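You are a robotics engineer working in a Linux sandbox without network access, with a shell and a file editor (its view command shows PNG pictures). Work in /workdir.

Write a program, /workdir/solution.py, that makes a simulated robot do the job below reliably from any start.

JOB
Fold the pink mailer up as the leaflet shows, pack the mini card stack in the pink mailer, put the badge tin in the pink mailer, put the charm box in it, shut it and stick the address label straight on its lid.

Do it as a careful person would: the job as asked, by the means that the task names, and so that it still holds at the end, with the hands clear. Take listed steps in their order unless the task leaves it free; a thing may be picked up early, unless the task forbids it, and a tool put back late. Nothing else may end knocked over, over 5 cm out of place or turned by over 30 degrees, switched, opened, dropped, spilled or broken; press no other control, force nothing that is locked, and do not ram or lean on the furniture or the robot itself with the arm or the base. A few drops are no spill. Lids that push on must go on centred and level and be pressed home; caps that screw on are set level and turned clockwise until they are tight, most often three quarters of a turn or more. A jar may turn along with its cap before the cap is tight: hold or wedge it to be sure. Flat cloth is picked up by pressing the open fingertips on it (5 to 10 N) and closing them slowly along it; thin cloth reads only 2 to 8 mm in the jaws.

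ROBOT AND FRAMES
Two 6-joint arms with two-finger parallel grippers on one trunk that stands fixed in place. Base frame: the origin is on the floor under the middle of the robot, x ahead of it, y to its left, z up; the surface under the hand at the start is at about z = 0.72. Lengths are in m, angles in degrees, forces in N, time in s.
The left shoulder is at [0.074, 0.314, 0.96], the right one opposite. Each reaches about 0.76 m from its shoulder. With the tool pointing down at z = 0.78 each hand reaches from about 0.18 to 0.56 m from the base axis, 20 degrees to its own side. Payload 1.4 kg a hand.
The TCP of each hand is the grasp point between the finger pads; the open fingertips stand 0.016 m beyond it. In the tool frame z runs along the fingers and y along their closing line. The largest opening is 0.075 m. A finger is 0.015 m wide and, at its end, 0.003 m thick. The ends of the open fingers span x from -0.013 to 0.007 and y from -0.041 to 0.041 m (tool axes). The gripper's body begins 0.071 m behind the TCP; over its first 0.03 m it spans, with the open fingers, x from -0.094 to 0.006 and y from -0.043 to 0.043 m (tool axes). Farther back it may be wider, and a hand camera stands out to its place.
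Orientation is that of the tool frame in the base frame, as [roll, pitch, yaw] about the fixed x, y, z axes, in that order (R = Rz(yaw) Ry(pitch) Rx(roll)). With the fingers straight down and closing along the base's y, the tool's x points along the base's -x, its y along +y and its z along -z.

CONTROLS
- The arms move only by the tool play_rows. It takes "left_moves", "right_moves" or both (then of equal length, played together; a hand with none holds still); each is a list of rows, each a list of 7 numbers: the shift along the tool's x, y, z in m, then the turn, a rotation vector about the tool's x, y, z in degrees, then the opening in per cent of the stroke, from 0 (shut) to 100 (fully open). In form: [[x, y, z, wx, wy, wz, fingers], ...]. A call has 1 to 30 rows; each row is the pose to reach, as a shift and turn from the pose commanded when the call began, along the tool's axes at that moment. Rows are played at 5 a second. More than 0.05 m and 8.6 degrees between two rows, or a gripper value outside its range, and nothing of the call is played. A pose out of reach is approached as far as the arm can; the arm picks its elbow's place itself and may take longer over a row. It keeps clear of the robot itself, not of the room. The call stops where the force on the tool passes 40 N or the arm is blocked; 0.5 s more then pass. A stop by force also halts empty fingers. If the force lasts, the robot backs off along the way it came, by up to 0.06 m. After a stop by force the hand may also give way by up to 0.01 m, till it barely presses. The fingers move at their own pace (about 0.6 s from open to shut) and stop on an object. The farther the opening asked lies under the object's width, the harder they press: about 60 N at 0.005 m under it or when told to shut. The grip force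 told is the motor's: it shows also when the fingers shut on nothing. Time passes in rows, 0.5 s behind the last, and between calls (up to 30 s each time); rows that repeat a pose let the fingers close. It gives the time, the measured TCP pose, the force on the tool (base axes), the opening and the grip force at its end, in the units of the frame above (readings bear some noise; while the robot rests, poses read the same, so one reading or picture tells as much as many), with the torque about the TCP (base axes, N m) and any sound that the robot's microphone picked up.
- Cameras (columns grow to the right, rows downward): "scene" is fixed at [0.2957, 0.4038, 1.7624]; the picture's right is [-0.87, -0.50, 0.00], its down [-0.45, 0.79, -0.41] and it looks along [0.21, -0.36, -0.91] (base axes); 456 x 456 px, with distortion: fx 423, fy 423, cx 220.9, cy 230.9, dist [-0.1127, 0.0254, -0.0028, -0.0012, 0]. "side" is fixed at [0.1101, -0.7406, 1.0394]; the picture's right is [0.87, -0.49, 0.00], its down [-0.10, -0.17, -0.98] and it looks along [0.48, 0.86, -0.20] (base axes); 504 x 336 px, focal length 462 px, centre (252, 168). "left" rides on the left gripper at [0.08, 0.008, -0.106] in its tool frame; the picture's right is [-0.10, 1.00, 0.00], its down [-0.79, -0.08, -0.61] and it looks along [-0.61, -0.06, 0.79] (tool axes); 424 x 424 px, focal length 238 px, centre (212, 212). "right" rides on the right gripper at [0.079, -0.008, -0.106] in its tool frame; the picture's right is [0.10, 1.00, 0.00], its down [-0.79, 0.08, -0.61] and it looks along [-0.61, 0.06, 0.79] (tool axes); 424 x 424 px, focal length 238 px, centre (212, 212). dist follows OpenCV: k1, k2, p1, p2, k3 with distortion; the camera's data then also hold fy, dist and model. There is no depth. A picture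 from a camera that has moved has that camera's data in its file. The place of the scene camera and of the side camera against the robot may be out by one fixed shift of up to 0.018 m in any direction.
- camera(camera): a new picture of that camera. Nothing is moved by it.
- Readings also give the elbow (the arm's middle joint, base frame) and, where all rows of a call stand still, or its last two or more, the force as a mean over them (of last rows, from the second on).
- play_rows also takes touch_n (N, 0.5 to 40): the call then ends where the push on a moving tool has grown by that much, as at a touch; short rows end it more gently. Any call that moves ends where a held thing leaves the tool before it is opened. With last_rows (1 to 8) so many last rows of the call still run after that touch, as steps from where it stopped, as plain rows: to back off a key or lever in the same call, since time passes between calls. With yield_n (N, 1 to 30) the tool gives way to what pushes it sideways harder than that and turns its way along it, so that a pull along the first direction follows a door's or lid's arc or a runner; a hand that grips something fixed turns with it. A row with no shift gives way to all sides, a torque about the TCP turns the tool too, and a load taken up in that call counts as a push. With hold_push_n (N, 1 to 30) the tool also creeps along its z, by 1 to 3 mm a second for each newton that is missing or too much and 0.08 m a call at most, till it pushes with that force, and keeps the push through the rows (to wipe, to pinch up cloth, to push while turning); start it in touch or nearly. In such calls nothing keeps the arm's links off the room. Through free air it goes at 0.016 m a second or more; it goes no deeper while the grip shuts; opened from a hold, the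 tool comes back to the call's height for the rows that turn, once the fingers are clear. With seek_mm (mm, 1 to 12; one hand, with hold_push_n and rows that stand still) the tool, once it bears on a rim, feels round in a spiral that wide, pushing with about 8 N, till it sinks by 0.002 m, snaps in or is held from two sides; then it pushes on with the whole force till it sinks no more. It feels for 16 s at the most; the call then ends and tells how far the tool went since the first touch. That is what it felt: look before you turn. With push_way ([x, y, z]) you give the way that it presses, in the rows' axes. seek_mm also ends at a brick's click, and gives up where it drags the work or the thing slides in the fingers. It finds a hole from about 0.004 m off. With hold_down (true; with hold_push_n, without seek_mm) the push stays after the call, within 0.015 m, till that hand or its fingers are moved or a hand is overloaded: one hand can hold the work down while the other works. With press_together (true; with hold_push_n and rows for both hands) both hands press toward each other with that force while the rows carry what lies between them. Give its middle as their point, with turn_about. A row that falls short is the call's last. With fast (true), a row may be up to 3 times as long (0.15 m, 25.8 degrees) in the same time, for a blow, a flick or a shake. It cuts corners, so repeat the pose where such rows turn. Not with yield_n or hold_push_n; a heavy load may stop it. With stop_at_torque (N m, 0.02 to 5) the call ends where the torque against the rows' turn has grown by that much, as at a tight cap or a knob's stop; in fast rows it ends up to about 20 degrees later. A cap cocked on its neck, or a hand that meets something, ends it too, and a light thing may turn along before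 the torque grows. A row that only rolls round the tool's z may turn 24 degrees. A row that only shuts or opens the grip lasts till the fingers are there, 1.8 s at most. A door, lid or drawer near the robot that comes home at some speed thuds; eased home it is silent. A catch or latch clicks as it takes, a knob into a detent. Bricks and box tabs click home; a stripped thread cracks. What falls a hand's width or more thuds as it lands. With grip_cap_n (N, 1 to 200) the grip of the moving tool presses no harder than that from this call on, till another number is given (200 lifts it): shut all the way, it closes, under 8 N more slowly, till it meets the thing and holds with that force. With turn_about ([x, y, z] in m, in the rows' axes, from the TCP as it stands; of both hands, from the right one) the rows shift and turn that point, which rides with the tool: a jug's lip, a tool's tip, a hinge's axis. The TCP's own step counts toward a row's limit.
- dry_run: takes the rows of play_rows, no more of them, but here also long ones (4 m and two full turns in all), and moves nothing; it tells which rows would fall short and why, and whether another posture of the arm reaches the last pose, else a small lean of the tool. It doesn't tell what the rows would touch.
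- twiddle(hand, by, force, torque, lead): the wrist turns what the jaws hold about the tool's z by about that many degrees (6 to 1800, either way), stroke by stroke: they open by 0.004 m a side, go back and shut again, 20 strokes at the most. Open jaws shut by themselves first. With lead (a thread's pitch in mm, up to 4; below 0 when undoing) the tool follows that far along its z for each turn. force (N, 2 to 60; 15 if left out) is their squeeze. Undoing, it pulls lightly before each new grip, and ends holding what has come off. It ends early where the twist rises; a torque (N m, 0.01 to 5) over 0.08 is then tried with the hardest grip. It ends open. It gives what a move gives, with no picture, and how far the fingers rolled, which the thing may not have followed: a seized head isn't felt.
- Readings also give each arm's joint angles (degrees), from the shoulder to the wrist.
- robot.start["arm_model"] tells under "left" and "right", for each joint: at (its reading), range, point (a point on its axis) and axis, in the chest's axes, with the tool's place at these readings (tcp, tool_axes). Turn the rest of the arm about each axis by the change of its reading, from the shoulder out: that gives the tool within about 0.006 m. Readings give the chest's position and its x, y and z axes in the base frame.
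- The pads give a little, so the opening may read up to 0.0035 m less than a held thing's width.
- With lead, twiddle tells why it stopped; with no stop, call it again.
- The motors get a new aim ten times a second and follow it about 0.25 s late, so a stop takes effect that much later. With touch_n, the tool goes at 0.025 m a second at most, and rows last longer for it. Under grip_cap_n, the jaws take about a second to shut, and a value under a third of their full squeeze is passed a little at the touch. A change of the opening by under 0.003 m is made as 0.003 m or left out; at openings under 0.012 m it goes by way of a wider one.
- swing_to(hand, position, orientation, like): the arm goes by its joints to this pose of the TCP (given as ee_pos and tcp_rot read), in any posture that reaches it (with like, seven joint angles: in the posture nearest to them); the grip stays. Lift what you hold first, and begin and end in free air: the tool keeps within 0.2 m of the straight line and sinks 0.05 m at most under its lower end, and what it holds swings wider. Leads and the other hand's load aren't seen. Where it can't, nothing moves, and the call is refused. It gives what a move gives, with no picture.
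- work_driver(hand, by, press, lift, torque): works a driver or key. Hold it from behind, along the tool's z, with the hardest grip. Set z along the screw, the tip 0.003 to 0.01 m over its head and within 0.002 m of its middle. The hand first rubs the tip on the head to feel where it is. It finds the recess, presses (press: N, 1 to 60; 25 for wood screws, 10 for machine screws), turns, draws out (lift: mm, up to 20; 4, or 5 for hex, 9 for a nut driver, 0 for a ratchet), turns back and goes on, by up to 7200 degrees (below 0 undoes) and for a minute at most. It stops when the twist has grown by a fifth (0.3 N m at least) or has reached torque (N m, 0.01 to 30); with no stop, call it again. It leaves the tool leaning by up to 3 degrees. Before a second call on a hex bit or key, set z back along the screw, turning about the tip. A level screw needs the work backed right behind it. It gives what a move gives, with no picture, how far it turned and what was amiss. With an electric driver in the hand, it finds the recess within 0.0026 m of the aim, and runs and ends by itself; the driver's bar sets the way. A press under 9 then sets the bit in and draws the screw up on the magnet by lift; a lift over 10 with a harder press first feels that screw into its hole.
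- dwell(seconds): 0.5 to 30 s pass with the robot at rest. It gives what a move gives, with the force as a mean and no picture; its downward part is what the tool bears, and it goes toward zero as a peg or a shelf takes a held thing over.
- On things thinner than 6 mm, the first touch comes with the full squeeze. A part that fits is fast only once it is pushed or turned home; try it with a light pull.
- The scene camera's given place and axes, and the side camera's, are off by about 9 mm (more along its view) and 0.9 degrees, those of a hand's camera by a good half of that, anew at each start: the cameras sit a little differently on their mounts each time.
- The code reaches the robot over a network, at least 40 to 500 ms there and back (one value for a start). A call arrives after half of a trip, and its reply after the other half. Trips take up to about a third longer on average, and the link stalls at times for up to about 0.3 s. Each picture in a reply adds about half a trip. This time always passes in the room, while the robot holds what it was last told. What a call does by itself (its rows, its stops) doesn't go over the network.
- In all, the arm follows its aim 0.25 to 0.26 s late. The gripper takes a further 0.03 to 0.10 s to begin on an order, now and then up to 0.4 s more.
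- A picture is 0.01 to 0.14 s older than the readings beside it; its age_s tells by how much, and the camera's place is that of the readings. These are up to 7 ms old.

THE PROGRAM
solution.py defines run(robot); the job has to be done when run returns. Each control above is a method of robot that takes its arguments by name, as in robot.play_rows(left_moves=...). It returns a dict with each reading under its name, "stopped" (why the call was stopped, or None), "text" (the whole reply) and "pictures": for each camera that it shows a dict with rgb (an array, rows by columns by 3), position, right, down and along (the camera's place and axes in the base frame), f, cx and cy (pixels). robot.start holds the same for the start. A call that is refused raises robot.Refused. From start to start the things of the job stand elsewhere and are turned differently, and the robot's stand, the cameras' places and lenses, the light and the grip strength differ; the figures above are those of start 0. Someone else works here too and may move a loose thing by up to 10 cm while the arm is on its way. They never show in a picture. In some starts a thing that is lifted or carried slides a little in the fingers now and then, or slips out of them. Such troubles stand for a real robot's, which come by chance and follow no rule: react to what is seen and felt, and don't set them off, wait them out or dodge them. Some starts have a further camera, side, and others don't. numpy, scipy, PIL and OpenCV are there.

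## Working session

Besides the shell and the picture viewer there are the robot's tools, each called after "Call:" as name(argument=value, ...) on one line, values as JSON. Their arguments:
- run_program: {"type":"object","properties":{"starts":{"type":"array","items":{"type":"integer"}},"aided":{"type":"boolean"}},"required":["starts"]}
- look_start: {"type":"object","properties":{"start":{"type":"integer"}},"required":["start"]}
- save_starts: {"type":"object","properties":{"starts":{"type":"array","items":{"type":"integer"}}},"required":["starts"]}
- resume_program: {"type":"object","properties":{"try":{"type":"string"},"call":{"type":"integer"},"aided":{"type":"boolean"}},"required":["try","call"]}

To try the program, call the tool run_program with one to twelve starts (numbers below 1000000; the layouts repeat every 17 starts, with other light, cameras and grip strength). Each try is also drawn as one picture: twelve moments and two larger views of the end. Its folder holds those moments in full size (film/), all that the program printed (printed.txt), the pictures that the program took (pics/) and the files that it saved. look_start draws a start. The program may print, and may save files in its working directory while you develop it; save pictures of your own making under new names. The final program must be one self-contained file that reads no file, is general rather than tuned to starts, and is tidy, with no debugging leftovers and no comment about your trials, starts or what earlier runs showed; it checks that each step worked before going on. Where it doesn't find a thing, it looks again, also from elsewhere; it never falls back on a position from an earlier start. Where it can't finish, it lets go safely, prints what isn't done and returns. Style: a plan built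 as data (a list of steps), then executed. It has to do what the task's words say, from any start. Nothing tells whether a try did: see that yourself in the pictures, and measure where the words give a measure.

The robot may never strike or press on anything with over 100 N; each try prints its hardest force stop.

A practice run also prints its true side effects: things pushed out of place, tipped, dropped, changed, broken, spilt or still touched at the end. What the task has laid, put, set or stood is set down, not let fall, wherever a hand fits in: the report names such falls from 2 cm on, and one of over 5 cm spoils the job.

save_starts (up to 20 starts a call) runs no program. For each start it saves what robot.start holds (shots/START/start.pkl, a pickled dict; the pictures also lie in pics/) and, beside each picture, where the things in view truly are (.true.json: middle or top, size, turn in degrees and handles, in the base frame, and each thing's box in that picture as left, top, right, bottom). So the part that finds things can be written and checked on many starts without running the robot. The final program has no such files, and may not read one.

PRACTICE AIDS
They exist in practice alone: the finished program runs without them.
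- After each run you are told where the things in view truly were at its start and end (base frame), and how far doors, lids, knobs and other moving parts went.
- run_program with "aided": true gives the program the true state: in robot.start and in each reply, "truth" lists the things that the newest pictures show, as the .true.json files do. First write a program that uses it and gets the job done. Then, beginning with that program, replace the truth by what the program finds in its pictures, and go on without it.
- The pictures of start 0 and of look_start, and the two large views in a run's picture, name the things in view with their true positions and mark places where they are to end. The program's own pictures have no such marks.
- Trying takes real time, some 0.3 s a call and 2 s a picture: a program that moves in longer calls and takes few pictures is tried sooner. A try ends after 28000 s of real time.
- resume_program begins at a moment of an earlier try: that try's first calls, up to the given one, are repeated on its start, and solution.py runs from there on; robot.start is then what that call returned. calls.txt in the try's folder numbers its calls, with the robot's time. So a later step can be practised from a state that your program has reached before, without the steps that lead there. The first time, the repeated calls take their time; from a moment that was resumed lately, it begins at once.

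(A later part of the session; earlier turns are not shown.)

```bash
cd /workdir; wc src/*.py; cat src/a_geom.py src/b_arm.py
```

```text
   211    987   7540 src/a_geom.py
   157   1214   8926 src/b_arm.py
   292   1863  15874 src/c_cell.py
   401   2815  22875 src/d_see.py
   107    696   5549 src/e_things.py
   773   5236  40784 src/f_fold.py
   240   1588  12965 src/g_pack.py
   110    662   5652 src/h_label.py
   119    655   5633 src/k_plan.py
   151    729  10739 src/x_dev.py
     1      3     21 src/y1.py
     3     11    227 src/y2.py
    39    128   2664 src/y3.py
     8     20    340 src/y4.py
  2612  16607 139789 total
"""Fold the pink mailer, pack it, shut it and label it.

Lengths are in millimetres, angles in degrees, forces in newtons; poses are 4 x 4 matrices.
The mailer's own frame has x toward the lid, y to the left and z up from the table.
"""
from collections import Counter, namedtuple
from contextlib import suppress
from functools import partial

import cv2
import numpy as np
from scipy.ndimage import map_coordinates
from scipy.optimize import least_squares
from scipy.spatial.transform import Rotation

TABLE = 720.0
CARD = 3.0
LEFT, RIGHT = 1, -1
FRONT, BACK = -1, 1
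SIDE = {LEFT: "left", RIGHT: "right"}
END = {FRONT: "front", BACK: "back"}


class Trouble(Exception):
    """A step could not be carried out or did not have its effect."""


class OutOfReach(Trouble):
    """The robot ended a move to keep clear of itself or of a joint's end."""


class Slipped(Trouble):
    """The robot ended a move because its fingers lost touch with what they had between them."""


# ---------------------------------------------------------------- geometry

def vec(*values):
    return np.array(values, float)


def sin(angle):
    return np.sin(np.radians(angle))


def cos(angle):
    return np.cos(np.radians(angle))


def atan(y, x):
    return np.degrees(np.arctan2(y, x))


def wrap(angle, period=360):
    return (angle + period / 2) % period - period / 2


def unit(v):
    return v / np.linalg.norm(v, axis=-1, keepdims=True)


def turn(axis, angle):
    """Rotation(s) about the x (0), y (1) or z (2) axis."""
    i, j = (axis + 1) % 3, (axis + 2) % 3
    pose = np.tile(np.eye(4), np.shape(angle) + (1, 1))
    pose[..., i, i] = pose[..., j, j] = cos(angle)
    pose[..., j, i] = sin(angle)
    pose[..., i, j] = -sin(angle)
    return pose


def shift(x=0.0, y=0.0, z=0.0):
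    pose = np.tile(np.eye(4), np.broadcast(x, y, z).shape + (1, 1))
    pose[..., 0, 3], pose[..., 1, 3], pose[..., 2, 3] = x, y, z
    return pose


def pose_of(six):
    """Pose from a shift and a rotation vector."""
    pose = shift(*six[:3])
    pose[:3, :3] = Rotation.from_rotvec(six[3:], degrees=True).as_matrix()
    return pose


def six_of(pose):
    return np.r_[pose[:3, 3], Rotation.from_matrix(pose[:3, :3]).as_rotvec(degrees=True)]


def apply(pose, points):
    return np.asarray(points, float) @ np.swapaxes(pose[..., :3, :3], -1, -2) + (
        pose[..., None, :3, 3] if np.ndim(points) > 1 else pose[..., :3, 3])


def about(point, rotation):
    return shift(*point) @ rotation @ shift(*-np.asarray(point, float))


def flat_pose(x, y, heading, z=TABLE):
    return shift(x, y, z) @ turn(2, heading)


def camera_pose(picture):
    pose = shift(*1000 * np.array(picture["position"]))
    pose[:3, :3] = Rotation.from_matrix(np.transpose([picture["right"], picture["down"], picture["along"]])).as_matrix()
    return pose


def heading_of(pose):
    return atan(pose[1, 0], pose[0, 0])


def attitude(fin, toward=0.0, lean=0.0):
    """Fingers down with the gripper's body toward `fin`, then tipped by `lean` toward `toward`."""
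    return turn(2, toward) @ turn(1, -np.asarray(lean)) @ turn(2, np.subtract(fin, toward)) @ turn(1, 180)


def grid(*ranges):
    """All combinations of the given values, one array for each range."""
    return [a.ravel() for a in np.meshgrid(*[np.asarray(r, float) for r in ranges], indexing="ij")]


inv = np.linalg.inv


# ---------------------------------------------------------------- the mailer

Panel = namedtuple("Panel", "parent hinge outline")
HALF_DEPTH, WALL_HEIGHT, LID_DEPTH = 51.5, 63.3, 99.8
EAR_HINGE, OUTER_HINGE, WING_HINGE = 84.9, 88.25, 77.3
CHAIN_END = 218.6


def mailer_panels():
    """Each panel's hinge on its parent, and its outline (out from the hinge, along the hinge)."""
    def strip(length, near, far=None):
        return [(0, -near), (length, -(far or near)), (length, far or near), (0, near)]

    def mirrored(outline, sign):
        return [(u, sign * v) for u, v in outline][::sign]

    ear = [(0, 3.3), (43, 3.3), (47, 7), (47, 44.8), (21.2, 59.7), (0, 59.7)]
    wing = [(0, 0.8), (12, 5.4), (24, 11.2), (38, 23.6), (53.4, 43.6), (53.4, 73.3), (0, 92.5)]
    tuck = [(0, -72.5), (38.5, -72.5), (50.5, -67.5), (55.5, -55.5), (55.5, 55.5), (50.5, 67.5), (38.5, 72.5), (0, 72.5)]
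    table = [
        ("base", None, (0, 0, 0), [(u - HALF_DEPTH, v) for u, v in strip(2 * HALF_DEPTH, OUTER_HINGE)]),
        ("front wall", "base", (-HALF_DEPTH, 0, 180), strip(62.5, EAR_HINGE)),
        ("back wall", "base", (HALF_DEPTH, 0, 0), strip(WALL_HEIGHT, EAR_HINGE)),
        ("lid", "back wall", (WALL_HEIGHT, 0, 0), strip(LID_DEPTH, WING_HINGE)),
        ("tuck flap", "lid", (LID_DEPTH, 0, 0), tuck)]
    for s, side in SIDE.items():
        table += [(f"{side} {end} ear", f"{end} wall", (0, e * s * EAR_HINGE, e * s * 90), mirrored(ear, -e * s))
                  for e, end in END.items()]
        table += [
            (f"{side} outer wall", "base", (0, s * OUTER_HINGE, s * 90), strip(63, 53)),
            (f"{side} wall top", f"{side} outer wall", (63, 0, 0), strip(7, 49)),
            (f"{side} inner wall", f"{side} wall top", (7, 0, 0), strip(60.4, 49, 46)),
            (f"{side} lid wing", "lid", (0, s * WING_HINGE, s * 90), mirrored(wing, -s))]
    return {name: Panel(parent, flat_pose(*hinge, z=0 if parent else CARD / 2), np.array(outline, float))
            for name, parent, hinge, outline in table}


PANELS = mailer_panels()


def beside(panel, points):
    """How far points, given in a panel's frame, lie outside its outline."""
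    outline = PANELS[panel].outline
    normals = unit(np.roll(outline, -1, 0) - outline)[:, ::-1] * (1, -1)
    return np.max([points[..., 0] * a + points[..., 1] * b - (a * u + b * v) for (a, b), (u, v) in zip(normals, outline)], axis=0)


class Mailer:
    """Where the mailer stands and how far each of its hinges is folded."""

    def __init__(self, pose, angles=None):
        self.pose = pose
        self.angles = {**dict.fromkeys(PANELS, 0.0), **(angles or {})}

    def folded(self, angles, pose=None):
        return Mailer(self.pose if pose is None else pose, {**self.angles, **angles})

    def frames(self):
        frames = {None: self.pose}
        for name, panel in PANELS.items():
            frames[name] = frames[panel.parent] @ panel.hinge @ turn(1, -self.angles[name])
        del frames[None]
        return frames

    def point(self, panel, out, along, above=0.0):
        """A point given on a panel; `above` counts from the card's middle toward its inner face."""
        return apply(self.frames()[panel], vec(out, along, above))

    def distance(self, points, without=()):
        nearest = np.full(points.shape[:-1], np.inf)
        for name, frame in self.frames().items():
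            if name not in without:
                local = (points - frame[:3, 3]) @ frame[:3, :3]
                nearest = np.minimum(nearest, np.hypot(np.maximum(beside(name, local), 0), local[..., 2]))
        return nearest - CARD / 2


class Block:
    """An upright box that the arms have to keep clear of."""

    def __init__(self, pose, size):
        self.pose, self.size = pose, np.asarray(size, float)

    def distance(self, points):
        """How far points lie from the box; inside it, how far they would have to go sideways to leave it, as less than nothing."""
        beyond = np.moveaxis(np.abs((points - self.pose[:3, 3]) @ self.pose[:3, :3]) - self.size / 2, -1, 0).copy()
        return np.linalg.norm(np.maximum(beyond, 0), axis=0) + np.minimum(beyond[:2].max(0), 0) * (beyond[2] < 0)
# ---------------------------------------------------------------- the arms

JOINTS = [0, 1, 3, 4, 5, 6]
JOINT_RANGE = np.array([[-148, -88, 2, -88, 2, -118], [173, 118, 175, 88, 178, 118]], float)
JOINT_STIFFNESS = vec(80, 80, 80, 20, 20, 20) * 1000 * np.pi / 180
JOINT_FRICTION = vec(0.27, 0.68, 0.42, 0.4, 0.5, 0.4)
JOINT_SAG = vec(0, 0.025, 0.076, 0.464, 0.229, 0) / 1000
JOINT_PLAY = vec(0, 0.12, 0.08, 0.15, 0.33, 0)
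UPPER_ARM, FOREARM, WRIST, TOOL = vec(0, 0, 264), vec(245, 0, 60), vec(74, 0, 0), vec(44, 0, 166.4)
OPEN = 75.0
MOST_LAG = 85.0     # a little more, and the robot takes the arm for blocked
FINGERTIP = vec(1, 0, 16)
BEAM = Block(shift(55, 0, 825), (215, 800, 68))

FREE = np.zeros(6)
Way = namedtuple("Way", "pose grip force", defaults=(None, FREE))


def wrench(force, offset=(0, 0, 0)):
    """A force that acts this far from the middle of the fingertips, and its moment about that."""
    return np.concatenate(np.broadcast_arrays(force, np.cross(offset, force)), -1)


def gripper_balls(opening, side):
    """Centres and radii of balls that fill the gripper."""
    finger = [(5.5 - 0.14 * h, 16 - h, 1.5 + 0.14 * h) for h in (2, 6, 10.5, 16, 22.5, 30, 39, 50, 63)]
    finger += [(-4.5, 14, 1.6), (-12, 2, 2), (-20, -12, 2.5), (-28, -25, 3), (-52, -37, 3), (-80, -46, 3), (-90, -53, 4),
               (-14, -25, 5), (-25, -40, 7), (-50, -49, 6)]
    balls = [(x, s * (opening / 2 + r), z, r) for x, z, r in finger for s in (1, -1)]
    balls += [(x, y, -69, 15) for x in (-7, -32, -56, -81) for y in (-30, 0, 30)]
    balls += [(-44, 0, -110, 31), (-44, 0, -140, 31), (85, 8 * side, -111, 18)]
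    balls += [(x, 8 * side, 0.16 * x - 123.6, 8) for x in (-4, 13, 30, 46, 61)]
    balls = np.array(balls, float)
    return balls[:, :3], balls[:, 3]


ARM_BALLS = {4: vec((0, 0, 0, 33), (0, 0, 34, 33), (4, 0, 68, 32)),
             3: vec((2, -12, 2, 43), (0, 14, 0, 38), (48, 0, 58, 35), (48, 0, 0, 38)),
             2: vec((40, 0, 40, 44), (78, 0, 55, 38), (120, 0, 57, 34), (160, 0, 60, 36), (205, 0, 62, 40)),
             1: vec((0, 0, 260, 52), (0, 0, 205, 38), (0, 0, 160, 38), (0, 0, 115, 38))}
ARM_RADII = np.concatenate([balls[:, 3] for balls in ARM_BALLS.values()])
BEHIND_TIP = np.r_[FINGERTIP[2] - gripper_balls(0, 1)[0][:, 2], np.full(len(ARM_RADII), 200.0), 0]
EMPTY = vec(-44, 0, -120, 1)


class Arm:
    """One arm: its kinematics as read and as calibrated, and what it was last told."""

    def __init__(self, side, start):
        self.side, self.name = side, SIDE[side]
        self.foot = shift(*1000 * np.add(start["chest position"], start["arm_model"][self.name]["point"][0]))
        self.foot[2, 3] = 1000 * start["chest position"][2]
        self.signs = vec(-side, 1, 1, 1, side, -side)
        self.errors = np.zeros(18)      # joint offsets, the foot's pose, the camera's pose on the tool
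        self.burden = EMPTY             # the centre and the radius of a ball round what the hand carries
        self.read(start)
        self.lens = inv(self.reading) @ camera_pose(start["pictures"][self.name])
        self.command, self.aim = self.reading, self.joints
        self.grip, self.force, self.drift = min(OPEN, self.width), FREE, np.zeros(6)

    def read(self, reply):
        self.reading = shift(*1000 * np.array(reply[self.name + "_ee_pos"]))
        self.reading[:3, :3] = Rotation.from_euler("xyz", reply[self.name + "_tcp_rot"], degrees=True).as_matrix()
        self.joints = self.inverse(self.reading)[0]
        self.width = 1000 * reply[self.name + "_grip_width"]
        self.load = np.array(reply[self.name + "_contact_force"])

    def links(self, joints):
        """Frames of the six links and of the tool, as the motors reckon them."""
        a = np.moveaxis((joints - vec(0, 0, 90, 0, 90, 0)) * self.signs, -1, 0)
        frames = [self.foot @ turn(2, a[0])]
        for offset, axis, angle in zip((vec(20, 0, 0), UPPER_ARM, FOREARM, WRIST, np.zeros(3)), (1, 1, 1, 2, 0), a[1:]):
            frames.append(frames[-1] @ shift(*offset) @ turn(axis, angle))
        return frames + [frames[-1] @ turn(1, 90) @ shift(*TOOL)]

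    def inverse(self, pose):
        """Joint angles for tool poses as the motors reckon them, and how far these stay inside the arm's range."""
        wrist = inv(self.foot) @ pose @ shift(*-TOOL) @ turn(1, -90)
        swing = atan(wrist[..., 1, 3], wrist[..., 0, 3])
        m = turn(2, -swing) @ wrist
        pitch = atan(-m[..., 2, 0], m[..., 0, 0])
        pitch = np.where(pitch < -120, pitch + 360, pitch)
        out, up = m[..., 0, 3] - 20 - WRIST[0] * cos(pitch), m[..., 2, 3] + WRIST[0] * sin(pitch)
        upper, fore, span = UPPER_ARM[2], np.linalg.norm(FOREARM), np.hypot(out, up)
        bend = np.degrees(np.arccos(np.clip((span ** 2 - upper ** 2 - fore ** 2) / (2 * upper * fore), -1, 1)))
        shoulder = atan(out, up) - atan(fore * sin(bend), upper + fore * cos(bend))
        elbow = bend - atan(FOREARM[0], FOREARM[2])
        joints = np.stack([swing, shoulder, elbow, pitch - shoulder - elbow,
                           np.degrees(np.arcsin(np.clip(m[..., 1, 0], -1, 1))), atan(-m[..., 1, 2], m[..., 1, 1])], -1)
        joints = joints * self.signs + vec(0, 0, 90, 0, 90, 0)
        room = np.minimum(joints - JOINT_RANGE[0], JOINT_RANGE[1] - joints)
        room[..., 4] -= 12
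        return joints, np.minimum(room.min(-1), np.minimum(bend - 18, (upper + fore - span) / 2))

    def torques(self, frames, point, force, first=6):
        """Joint torques of a force and moment at a point that the joints before `first` carry."""
        arms = np.stack([f[..., :3, 3] for f in frames[:6]], -2)
        axes = np.stack([f[..., :3, axis] for f, axis in zip(frames, (2, 1, 1, 1, 2, 0))], -2)
        moments = np.cross(point[..., None, :] - arms, force[..., None, :3]) + force[..., None, 3:]
        return (axes * moments).sum(-1) * self.signs * (np.arange(6) < first)

    def sag(self, joints, force=FREE):
        """How far the links hang off their motors under their own weight while the tool pushes with this force."""
        f = self.links(joints)
        masses = [(1, UPPER_ARM / 2, 1.3), (2, FOREARM / 2, 0.9), (3, WRIST / 2, 0.45),
                  (6, vec(-44, 0, -170), 0.35), (6, vec(-35, 0, -90), 0.6)]
        weight = sum(self.torques(f, apply(f[i], at), wrench(vec(0, 0, -9.81 * kg)), min(i + 1, 6)) for i, at, kg in masses)
        weight = weight - self.torques(f, apply(f[6], FINGERTIP), force)
        return JOINT_SAG * weight + JOINT_PLAY * np.tanh(weight / 100)

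    def mounting(self):
        return self.foot @ pose_of(self.errors[6:12]) @ inv(self.foot)

    def true_lens(self):
        return shift(*self.errors[12:15]) @ self.lens @ pose_of(np.r_[0, 0, 0, self.errors[15:]])

    def true_links(self, joints, force=FREE):
        return [self.mounting() @ f for f in self.links(joints + self.errors[:6] + self.sag(joints, force))]

    def solve(self, pose):
        """Motor angles that truly bring the tool to these poses, and their room to the limits."""
        joints, room = self.inverse(inv(self.mounting()) @ pose)
        joints = joints - self.errors[:6] - self.sag(joints)
        return joints, np.minimum(room, np.minimum(joints - JOINT_RANGE[0], JOINT_RANGE[1] - joints).min(-1))

    @property
    def pose(self):
        return self.true_links(self.joints, self.force)[-1]

    @property
    def target(self):
        return self.true_links(self.aim)[-1]

    def balls(self, links, opening):
        centres, radii = gripper_balls(opening, self.side)
        parts = [apply(links[6], centres)] + [apply(links[i], balls[:, :3]) for i, balls in ARM_BALLS.items()]
        return np.concatenate(parts + [apply(links[6], self.burden[None, :3])], -2), np.r_[radii, ARM_RADII, self.burden[3]]

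    def strained(self, joints, force):
        """The motors' aim that makes the soft joints stand at these angles and push with this force."""
        if not np.any(force):
            return joints
        frames = self.links(joints)
        bend = self.torques(frames, apply(frames[6], FINGERTIP), force) / JOINT_STIFFNESS
        return joints + bend + self.sag(joints) - self.sag(joints, force)

    def lag(self, joints, force):
        """How far the tool stays behind its command while it pushes with this force."""
        return np.linalg.norm((self.links(self.strained(joints, force))[-1] - self.links(joints)[-1])[..., :3, 3], axis=-1)

    def compensated(self, joints, force):
        """The pose to command for these angles and this force, with a lead for the joints' friction."""
        force = force * MOST_LAG / max(self.lag(joints, force), MOST_LAG)
        self.drift = np.clip(self.drift + (joints - self.aim) / 0.15, -1, 1)
        self.aim, self.force = joints, force
        aim = self.strained(joints, force) + JOINT_FRICTION * self.drift
        return self.links(np.clip(aim, JOINT_RANGE[0] + 0.5, JOINT_RANGE[1] - 0.5))[-1]
```

```bash
cd /workdir; cat src/c_cell.py
```

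```text
# ---------------------------------------------------------------- moving

Stage = namedtuple("Stage", "poses opening mailer touches cost force other", defaults=((), 0.0, FREE, None))
ALONE = ()
ATTITUDES = np.concatenate([attitude(*grid(range(0, 360, 20), np.arange(count) * 360 / count, [lean]))
                            for lean, count in ((0, 1), (12, 6), (24, 12), (36, 16), (48, 18), (60, 22), (70, 24), (80, 24))])
UP = vec(0, 0, 1)
PARK = {s: shift(270, s * 520, 950) @ attitude(s * 20) for s in SIDE}


def pick(stage, index):
    """A stage reduced to some of its variants."""
    return stage._replace(**{field: np.asarray(getattr(stage, field))[index] for field, depth in (("poses", 2), ("cost", 0), ("force", 1))
                             if np.ndim(getattr(stage, field)) > depth})


def picks(stages, indices):
    return [pick(stage, index) for stage, index in zip(stages, indices)]


def ways_of(stages):
    return [Way(stage.poses, stage.opening, stage.force) for stage in stages]


def placed(attitudes, point, tool_point=FINGERTIP):
    """Tool poses with these attitudes that put a point of the tool at a point of the room."""
    poses = np.array(attitudes)
    poses[..., :3, 3] = point - poses[..., :3, :3] @ tool_point
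    return poses


def apart(points, centres, radii):
    """How far each point lies from the nearest of some balls."""
    squares = (points ** 2).sum(-1)[..., None] + (centres ** 2).sum(-1) - 2 * points @ centres.T
    return (np.sqrt(np.abs(squares)) - radii).min(-1)


class Cell:
    """The robot and what is known of the things round it."""

    def __init__(self, robot):
        self.robot = robot
        self.arms = {side: Arm(side, robot.start) for side in SIDE}
        self.mailer = None
        self.station = None     # the place that suits the present work best
        self.blocks = {}        # what the arms keep clear of
        self.places = {}        # where the other things were last seen
        self.packed = {}        # where the things lie in the mailer, in its frame
        self.carried = None     # the hand that carries a thing, and the stages in which it took it
        self.casts = {}         # each camera's colour cast
        self.scene_error = np.zeros(6)
        self.clicks = 0
        self.attempt = 0        # how often the present step has failed
        self.effort = 0.0       # what speaks against the move that was planned last
        self.caution = 0.0      # added to the distance that the arms keep from the robot itself

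    def call(self, control, **arguments):
        reply = getattr(self.robot, control)(**arguments)
        if "time_s" in reply:
            for arm in self.arms.values():
                arm.read(reply)
        self.clicks += "click" in reply.get("text", "")
        return reply

    def wait(self, seconds):
        self.call("dwell", seconds=seconds)

    def anchor(self, side):
        """Make the commanded pose the one where the hand is, after a call that did not run to its end."""
        arm = self.arms[side]
        arm.command, arm.aim, arm.force, arm.drift = arm.reading, arm.joints, FREE, np.zeros(6)
        try:
            self.call("swing_to", hand=arm.name, position=(arm.command[:3, 3] / 1000).tolist(),
                      orientation=Rotation.from_matrix(arm.command[:3, :3]).as_euler("xyz", degrees=True).tolist())
        except self.robot.Refused:
            pass

    def play(self, tracks, **options):
        """Play, for one hand or both, lists of (joint angles, opening, force)."""
        count = max(map(len, tracks.values()))
        limit = vec(49, 8.4) * (3 if options.get("fast") else 1)
        last = {side: self.arms[side].command for side in tracks}
        rows = []
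        for i in range(count):
            steps, grips = {}, {}
            for side, track in tracks.items():
                joints, grips[side], force = track[min(i, len(track) - 1)]
                steps[side] = six_of(inv(last[side]) @ self.arms[side].compensated(joints, force))
            parts = int(max(np.linalg.norm(s.reshape(2, 3), axis=1) @ np.diag(1 / limit) @ e for s in steps.values() for e in np.eye(2))) + 1
            rows += [{side: (last[side] @ pose_of(steps[side] * (k + 1) / parts), grips[side]) for side in tracks} for k in range(parts)]
            last = {side: pose for side, (pose, _) in rows[-1].items()}
        for chunk in (rows[i:i + 30] for i in range(0, len(rows), 30)):
            moves = {}
            for side in tracks:
                arm = self.arms[side]
                moves[arm.name + "_moves"] = [[*(six_of(inv(arm.command) @ row[side][0]) / (1000, 1000, 1000, 1, 1, 1)).tolist(),
                                               float(row[side][1] * 100 / OPEN)] for row in chunk]
            reply = self.call("play_rows", **moves, **options)
            for side, (pose, grip) in chunk[-1].items():
                self.arms[side].command, self.arms[side].grip = pose, grip
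            if reply["stopped"] or any("out of reach" in key for key in reply):
                for side in SIDE if reply["stopped"] else tracks:
                    self.anchor(side)
                if reply["stopped"]:
                    raise (Slipped if "left the tool" in reply["stopped"] else Trouble)(f"a move ended early ({reply['stopped']})")
                self.caution = min(self.caution + 10, 30)
                raise OutOfReach("a move fell short")

    def track(self, side, ways, pace, after=()):
        """Rows along straight lines through the ways, `pace` millimetres apart at most, from here or after other rows."""
        arm = self.arms[side]
        joints, grip, force = after[-1] if after else (arm.aim, arm.grip, arm.force)
        pose, rows = arm.true_links(joints)[-1], []
        for way in ways:
            goal = pose if way.pose is None else way.pose
            step = six_of(shift(*-FINGERTIP) @ inv(pose) @ goal @ shift(*FINGERTIP))
            push = way.force - force
            count = int(max(np.linalg.norm(step[:3]) / pace, np.linalg.norm(step[3:]) / min(0.9 * pace, 24), np.linalg.norm(push[:3]) / 5) + 0.999) or 1
            new_grip = grip if way.grip is None else way.grip
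            for share in np.arange(1, count + 1) / count:
                joints, room = arm.solve(pose @ about(FINGERTIP, pose_of(step * share)))
                if room < -3:
                    raise Trouble(f"the {arm.name} hand cannot reach along its way")
                rows.append((joints, new_grip if new_grip < grip else grip + (new_grip - grip) * share, force + push * share))
            pose, grip, force = goal, new_grip, force + push
        return rows

    def move(self, side, *ways, pace=10, rest=0, **options):
        rows = self.track(side, ways, pace)
        self.play({side: rows + rows[-1:] * rest}, **options)

    def margins(self, side, joints, stage, at_least=-np.inf):
        """By how much the arm keeps the distance that it should from each thing, for one posture or several."""
        arm, other = self.arms[side], self.arms[-side]
        centres, radii = arm.balls(arm.true_links(joints), stage.opening)
        aimed = arm.balls(arm.links(arm.strained(joints, stage.force)), stage.opening)[0]
        gaps = {"table": (centres[..., 2] - TABLE, np.clip(0.2 * (BEHIND_TIP - 30), -6, 12)),
                "beam": (np.minimum(BEAM.distance(centres), BEAM.distance(aimed) - self.caution), 18)}
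        gaps.update({name: (block.distance(centres), np.clip(BEHIND_TIP / 2, 8, 22))
                     for name, block in self.blocks.items() if name not in stage.touches})
        if stage.other is not ALONE:
            theirs, opening, force = stage.other or (other.aim, other.grip, other.force)
            gaps["other arm"] = (np.minimum(apart(centres, *other.balls(other.true_links(theirs), opening)),
                                            apart(aimed, *other.balls(other.links(other.strained(theirs, force)), opening))
                                            - self.caution), np.where(BEHIND_TIP < 200, 16, 26))
        if stage.mailer is not None:
            fingers = BEHIND_TIP < 75
            gap = np.empty(centres.shape[:-1])
            gap[..., fingers] = stage.mailer.distance(centres[..., fingers, :], stage.touches)
            gap[..., ~fingers] = stage.mailer.distance(centres[..., ~fingers, :])
            gaps["mailer"] = (gap + 7 * np.minimum(gap - radii, 0), np.clip(0.25 * (BEHIND_TIP - 14), -3, 14))
        return {name: (gap - radii - np.maximum(wanted, at_least)).min(-1) * (2 if name in ("beam", "other arm") else 1)
                for name, (gap, wanted) in gaps.items()}

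    def rate(self, side, stage):
        """Joint angles of a stage's poses, and what speaks against each of them (infinite where it is impossible)."""
        joints, room = self.arms[side].solve(stage.poses)
        cost = np.where(room > 1, stage.cost + np.maximum(9 - room, 0) ** 2 / 4, np.inf)
        possible = np.flatnonzero(np.isfinite(cost))
        for among in (possible[i:i + 150] for i in range(0, len(possible), 150)):
            some = pick(stage, among)
            short = np.maximum(-np.array(list(self.margins(side, joints[among], some).values())), 0)
            cost[among] += np.where(short.max(0) < 12, (short ** 2).sum(0) / 4, np.inf) + (self.arms[side].lag(joints[among], some.force) / 65) ** 4
        return joints, cost

    def rate_alike(self, side, stages):
        """Like `rate` for the last of some stages, but with the worst cost of the same variant in any of them."""
        solved = [self.arms[side].solve(stage.poses) for stage in stages]
        total = np.where(np.min([room for _, room in solved], axis=0) > 1, 0, np.inf)
        for (before, _), (after, _) in zip(solved, solved[1:]):
            total[np.abs(after - before).max(1) > 100] = np.inf
        for stage in stages:
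            among = np.flatnonzero(np.isfinite(total))
            if len(among):
                total[among] = np.maximum(total[among], self.rate(side, pick(stage, among))[1])
        return solved[-1][0], total

    def choose(self, side, stages):
        """Of several variants of a move, each given as one pose in every stage, the one that keeps clearest."""
        return picks(stages, self.thread(side, stages, len(stages) - 1))

    def thread(self, side, stages, alike=0):
        """Which pose to take from each stage, so that the arm keeps clear and moves least on the way through them.

        The first `alike` stages take the same variant as the one that follows them.
        """
        layers, total, before = [], np.zeros(1), None
        for stage in stages[alike:]:
            joints, cost = self.rate_alike(side, stages[:alike + 1]) if before is None else self.rate(side, stage)
            among = np.flatnonzero(np.isfinite(cost))
            if not len(among):
                raise Trouble(f"no clear way for the {SIDE[side]} hand")
            joints = joints[among]
            step = np.zeros((len(among), 1))
            if before is not None:
                step = ((joints ** 2).sum(1)[:, None] + (before ** 2).sum(1) - 2 * joints @ before.T) / 250
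            sums = np.where(step < 25, step + np.maximum(step - 3, 0) ** 2 / 2, np.inf) + total
            layers.append((among, sums.argmin(1)))
            total, before = sums.min(1) + cost[among], joints
            if not np.isfinite(total).any():
                raise Trouble(f"no smooth way for the {SIDE[side]} hand")
        index, chosen, self.effort = total.argmin(), [], total.min()
        for among, previous in layers[::-1]:
            chosen.insert(0, among[index])
            index = previous[index]
        return chosen[:1] * alike + chosen

    def follow(self, side, stages, **options):
        self.move(side, *ways_of(stages), **options)

    def insist(self, side, *ways, **options):
        """Go through ways in which the fingers may lose touch with the card; the other hand renews its hold when that stops the robot."""
        holder = self.arms[-side]
        hold = Way(holder.target, holder.grip, holder.force)
        for way in ways:
            for tries_left in (3, 2, 1, 0):
                try:
                    self.move(side, way, **options)
                    break
                except Slipped:
                    if not tries_left:
                        raise
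                    self.move(-side, hold, pace=6)

    def route(self, side, goal, opening):
        """Corners of a path, straight in the joints, that keeps clear of everything."""
        arm = self.arms[side]
        start = arm.aim

        def margins(joints):
            return np.min(list(self.margins(side, joints, Stage(None, opening, self.mailer), 14).values()), axis=0)

        def advance(a, b):
            """The share of the way from a to b that is clear; less room will do near the path's two ends."""
            shares = np.linspace(0, 1, int(np.abs(b - a).max() / 2.5) + 2)
            path = a + np.outer(shares, b - a)
            need = np.min([np.full(len(path), 4.0)] + [m - 2 + 0.4 * np.abs(path - end).max(1) for end, m in ends], axis=0)
            blocked = np.flatnonzero(margins(path) < need)
            return shares[max(blocked[0] - 2, 0)] if len(blocked) else 1.0

        def grow(tree, toward, most):
            branch = min(tree, key=lambda nodes: np.linalg.norm(nodes[-1] - toward))
            step = toward - branch[-1]
            step *= min(1, most / (np.linalg.norm(step) + 1e-6))
            share = advance(branch[-1], branch[-1] + step)
            if share:
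                tree.append(branch + [branch[-1] + share * step])
            return share

        ends = list(zip((start, goal), margins(np.array([start, goal]))))
        trees, random = ([[start]], [[goal]]), np.random.default_rng(0)
        anchors = np.array([start, goal, (start + goal) / 2, arm.solve(PARK[side])[0]])
        joined = grow(trees[0], goal, np.inf) == 1
        for i in range(1500):
            if joined:
                break
            sample = anchors[random.integers(4)] + random.normal(size=6) * random.uniform(5, 35) + vec(0, -12, 0, 0, 0, 0)
            if grow(trees[i % 2], np.clip(sample, JOINT_RANGE[0] + (5, 5, 10, 5, 15, 5), JOINT_RANGE[1] - (5, 5, 5, 5, 15, 5)), 40):
                joined = grow(trees[1 - i % 2], trees[i % 2][-1][-1], np.inf) == 1
        if not joined:
            raise Trouble(f"no free path for the {arm.name} hand")
        nodes = trees[0][-1] + trees[1][-1][-2::-1]
        corners = [nodes.pop(0)]
        while nodes:
            skipped = next((i for i in range(len(nodes) - 1, 0, -1) if advance(corners[-1], nodes[i]) == 1), 0)
            corners.append(nodes[skipped])
            nodes = nodes[skipped + 1:]
        return corners

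    def travel(self, side, pose, grip=None, pace=12, tries=3):
        """Go through free air to a pose."""
        arm = self.arms[side]
        grip = arm.grip if grip is None else grip
        corners = self.route(side, arm.solve(pose)[0], max(grip, arm.grip))
        rows = []
        for a, b in zip(corners, corners[1:]):
            count = int(np.linalg.norm((b - a) * (1.5, 1.5, 1.5, 1, 1, 0.8)) / pace) + 2
            shares = np.arange(1, count + 1) / count
            rows += [(a + (b - a) * share, grip, FREE) for share in 0.5 * shares + 0.25 * (1 - cos(180 * shares))]
        try:
            self.play({side: rows}, fast=True)
            if np.linalg.norm((arm.reading - arm.command)[:3, 3]) > 35:
                self.anchor(side)
                raise OutOfReach(f"the {arm.name} hand has not arrived")
        except OutOfReach:
            if tries == 1:
                raise
            self.travel(side, pose, grip, pace, tries - 1)

    def park(self, side):
        if np.abs(self.arms[side].target - PARK[side]).max() > 5:
            self.travel(side, PARK[side])
```

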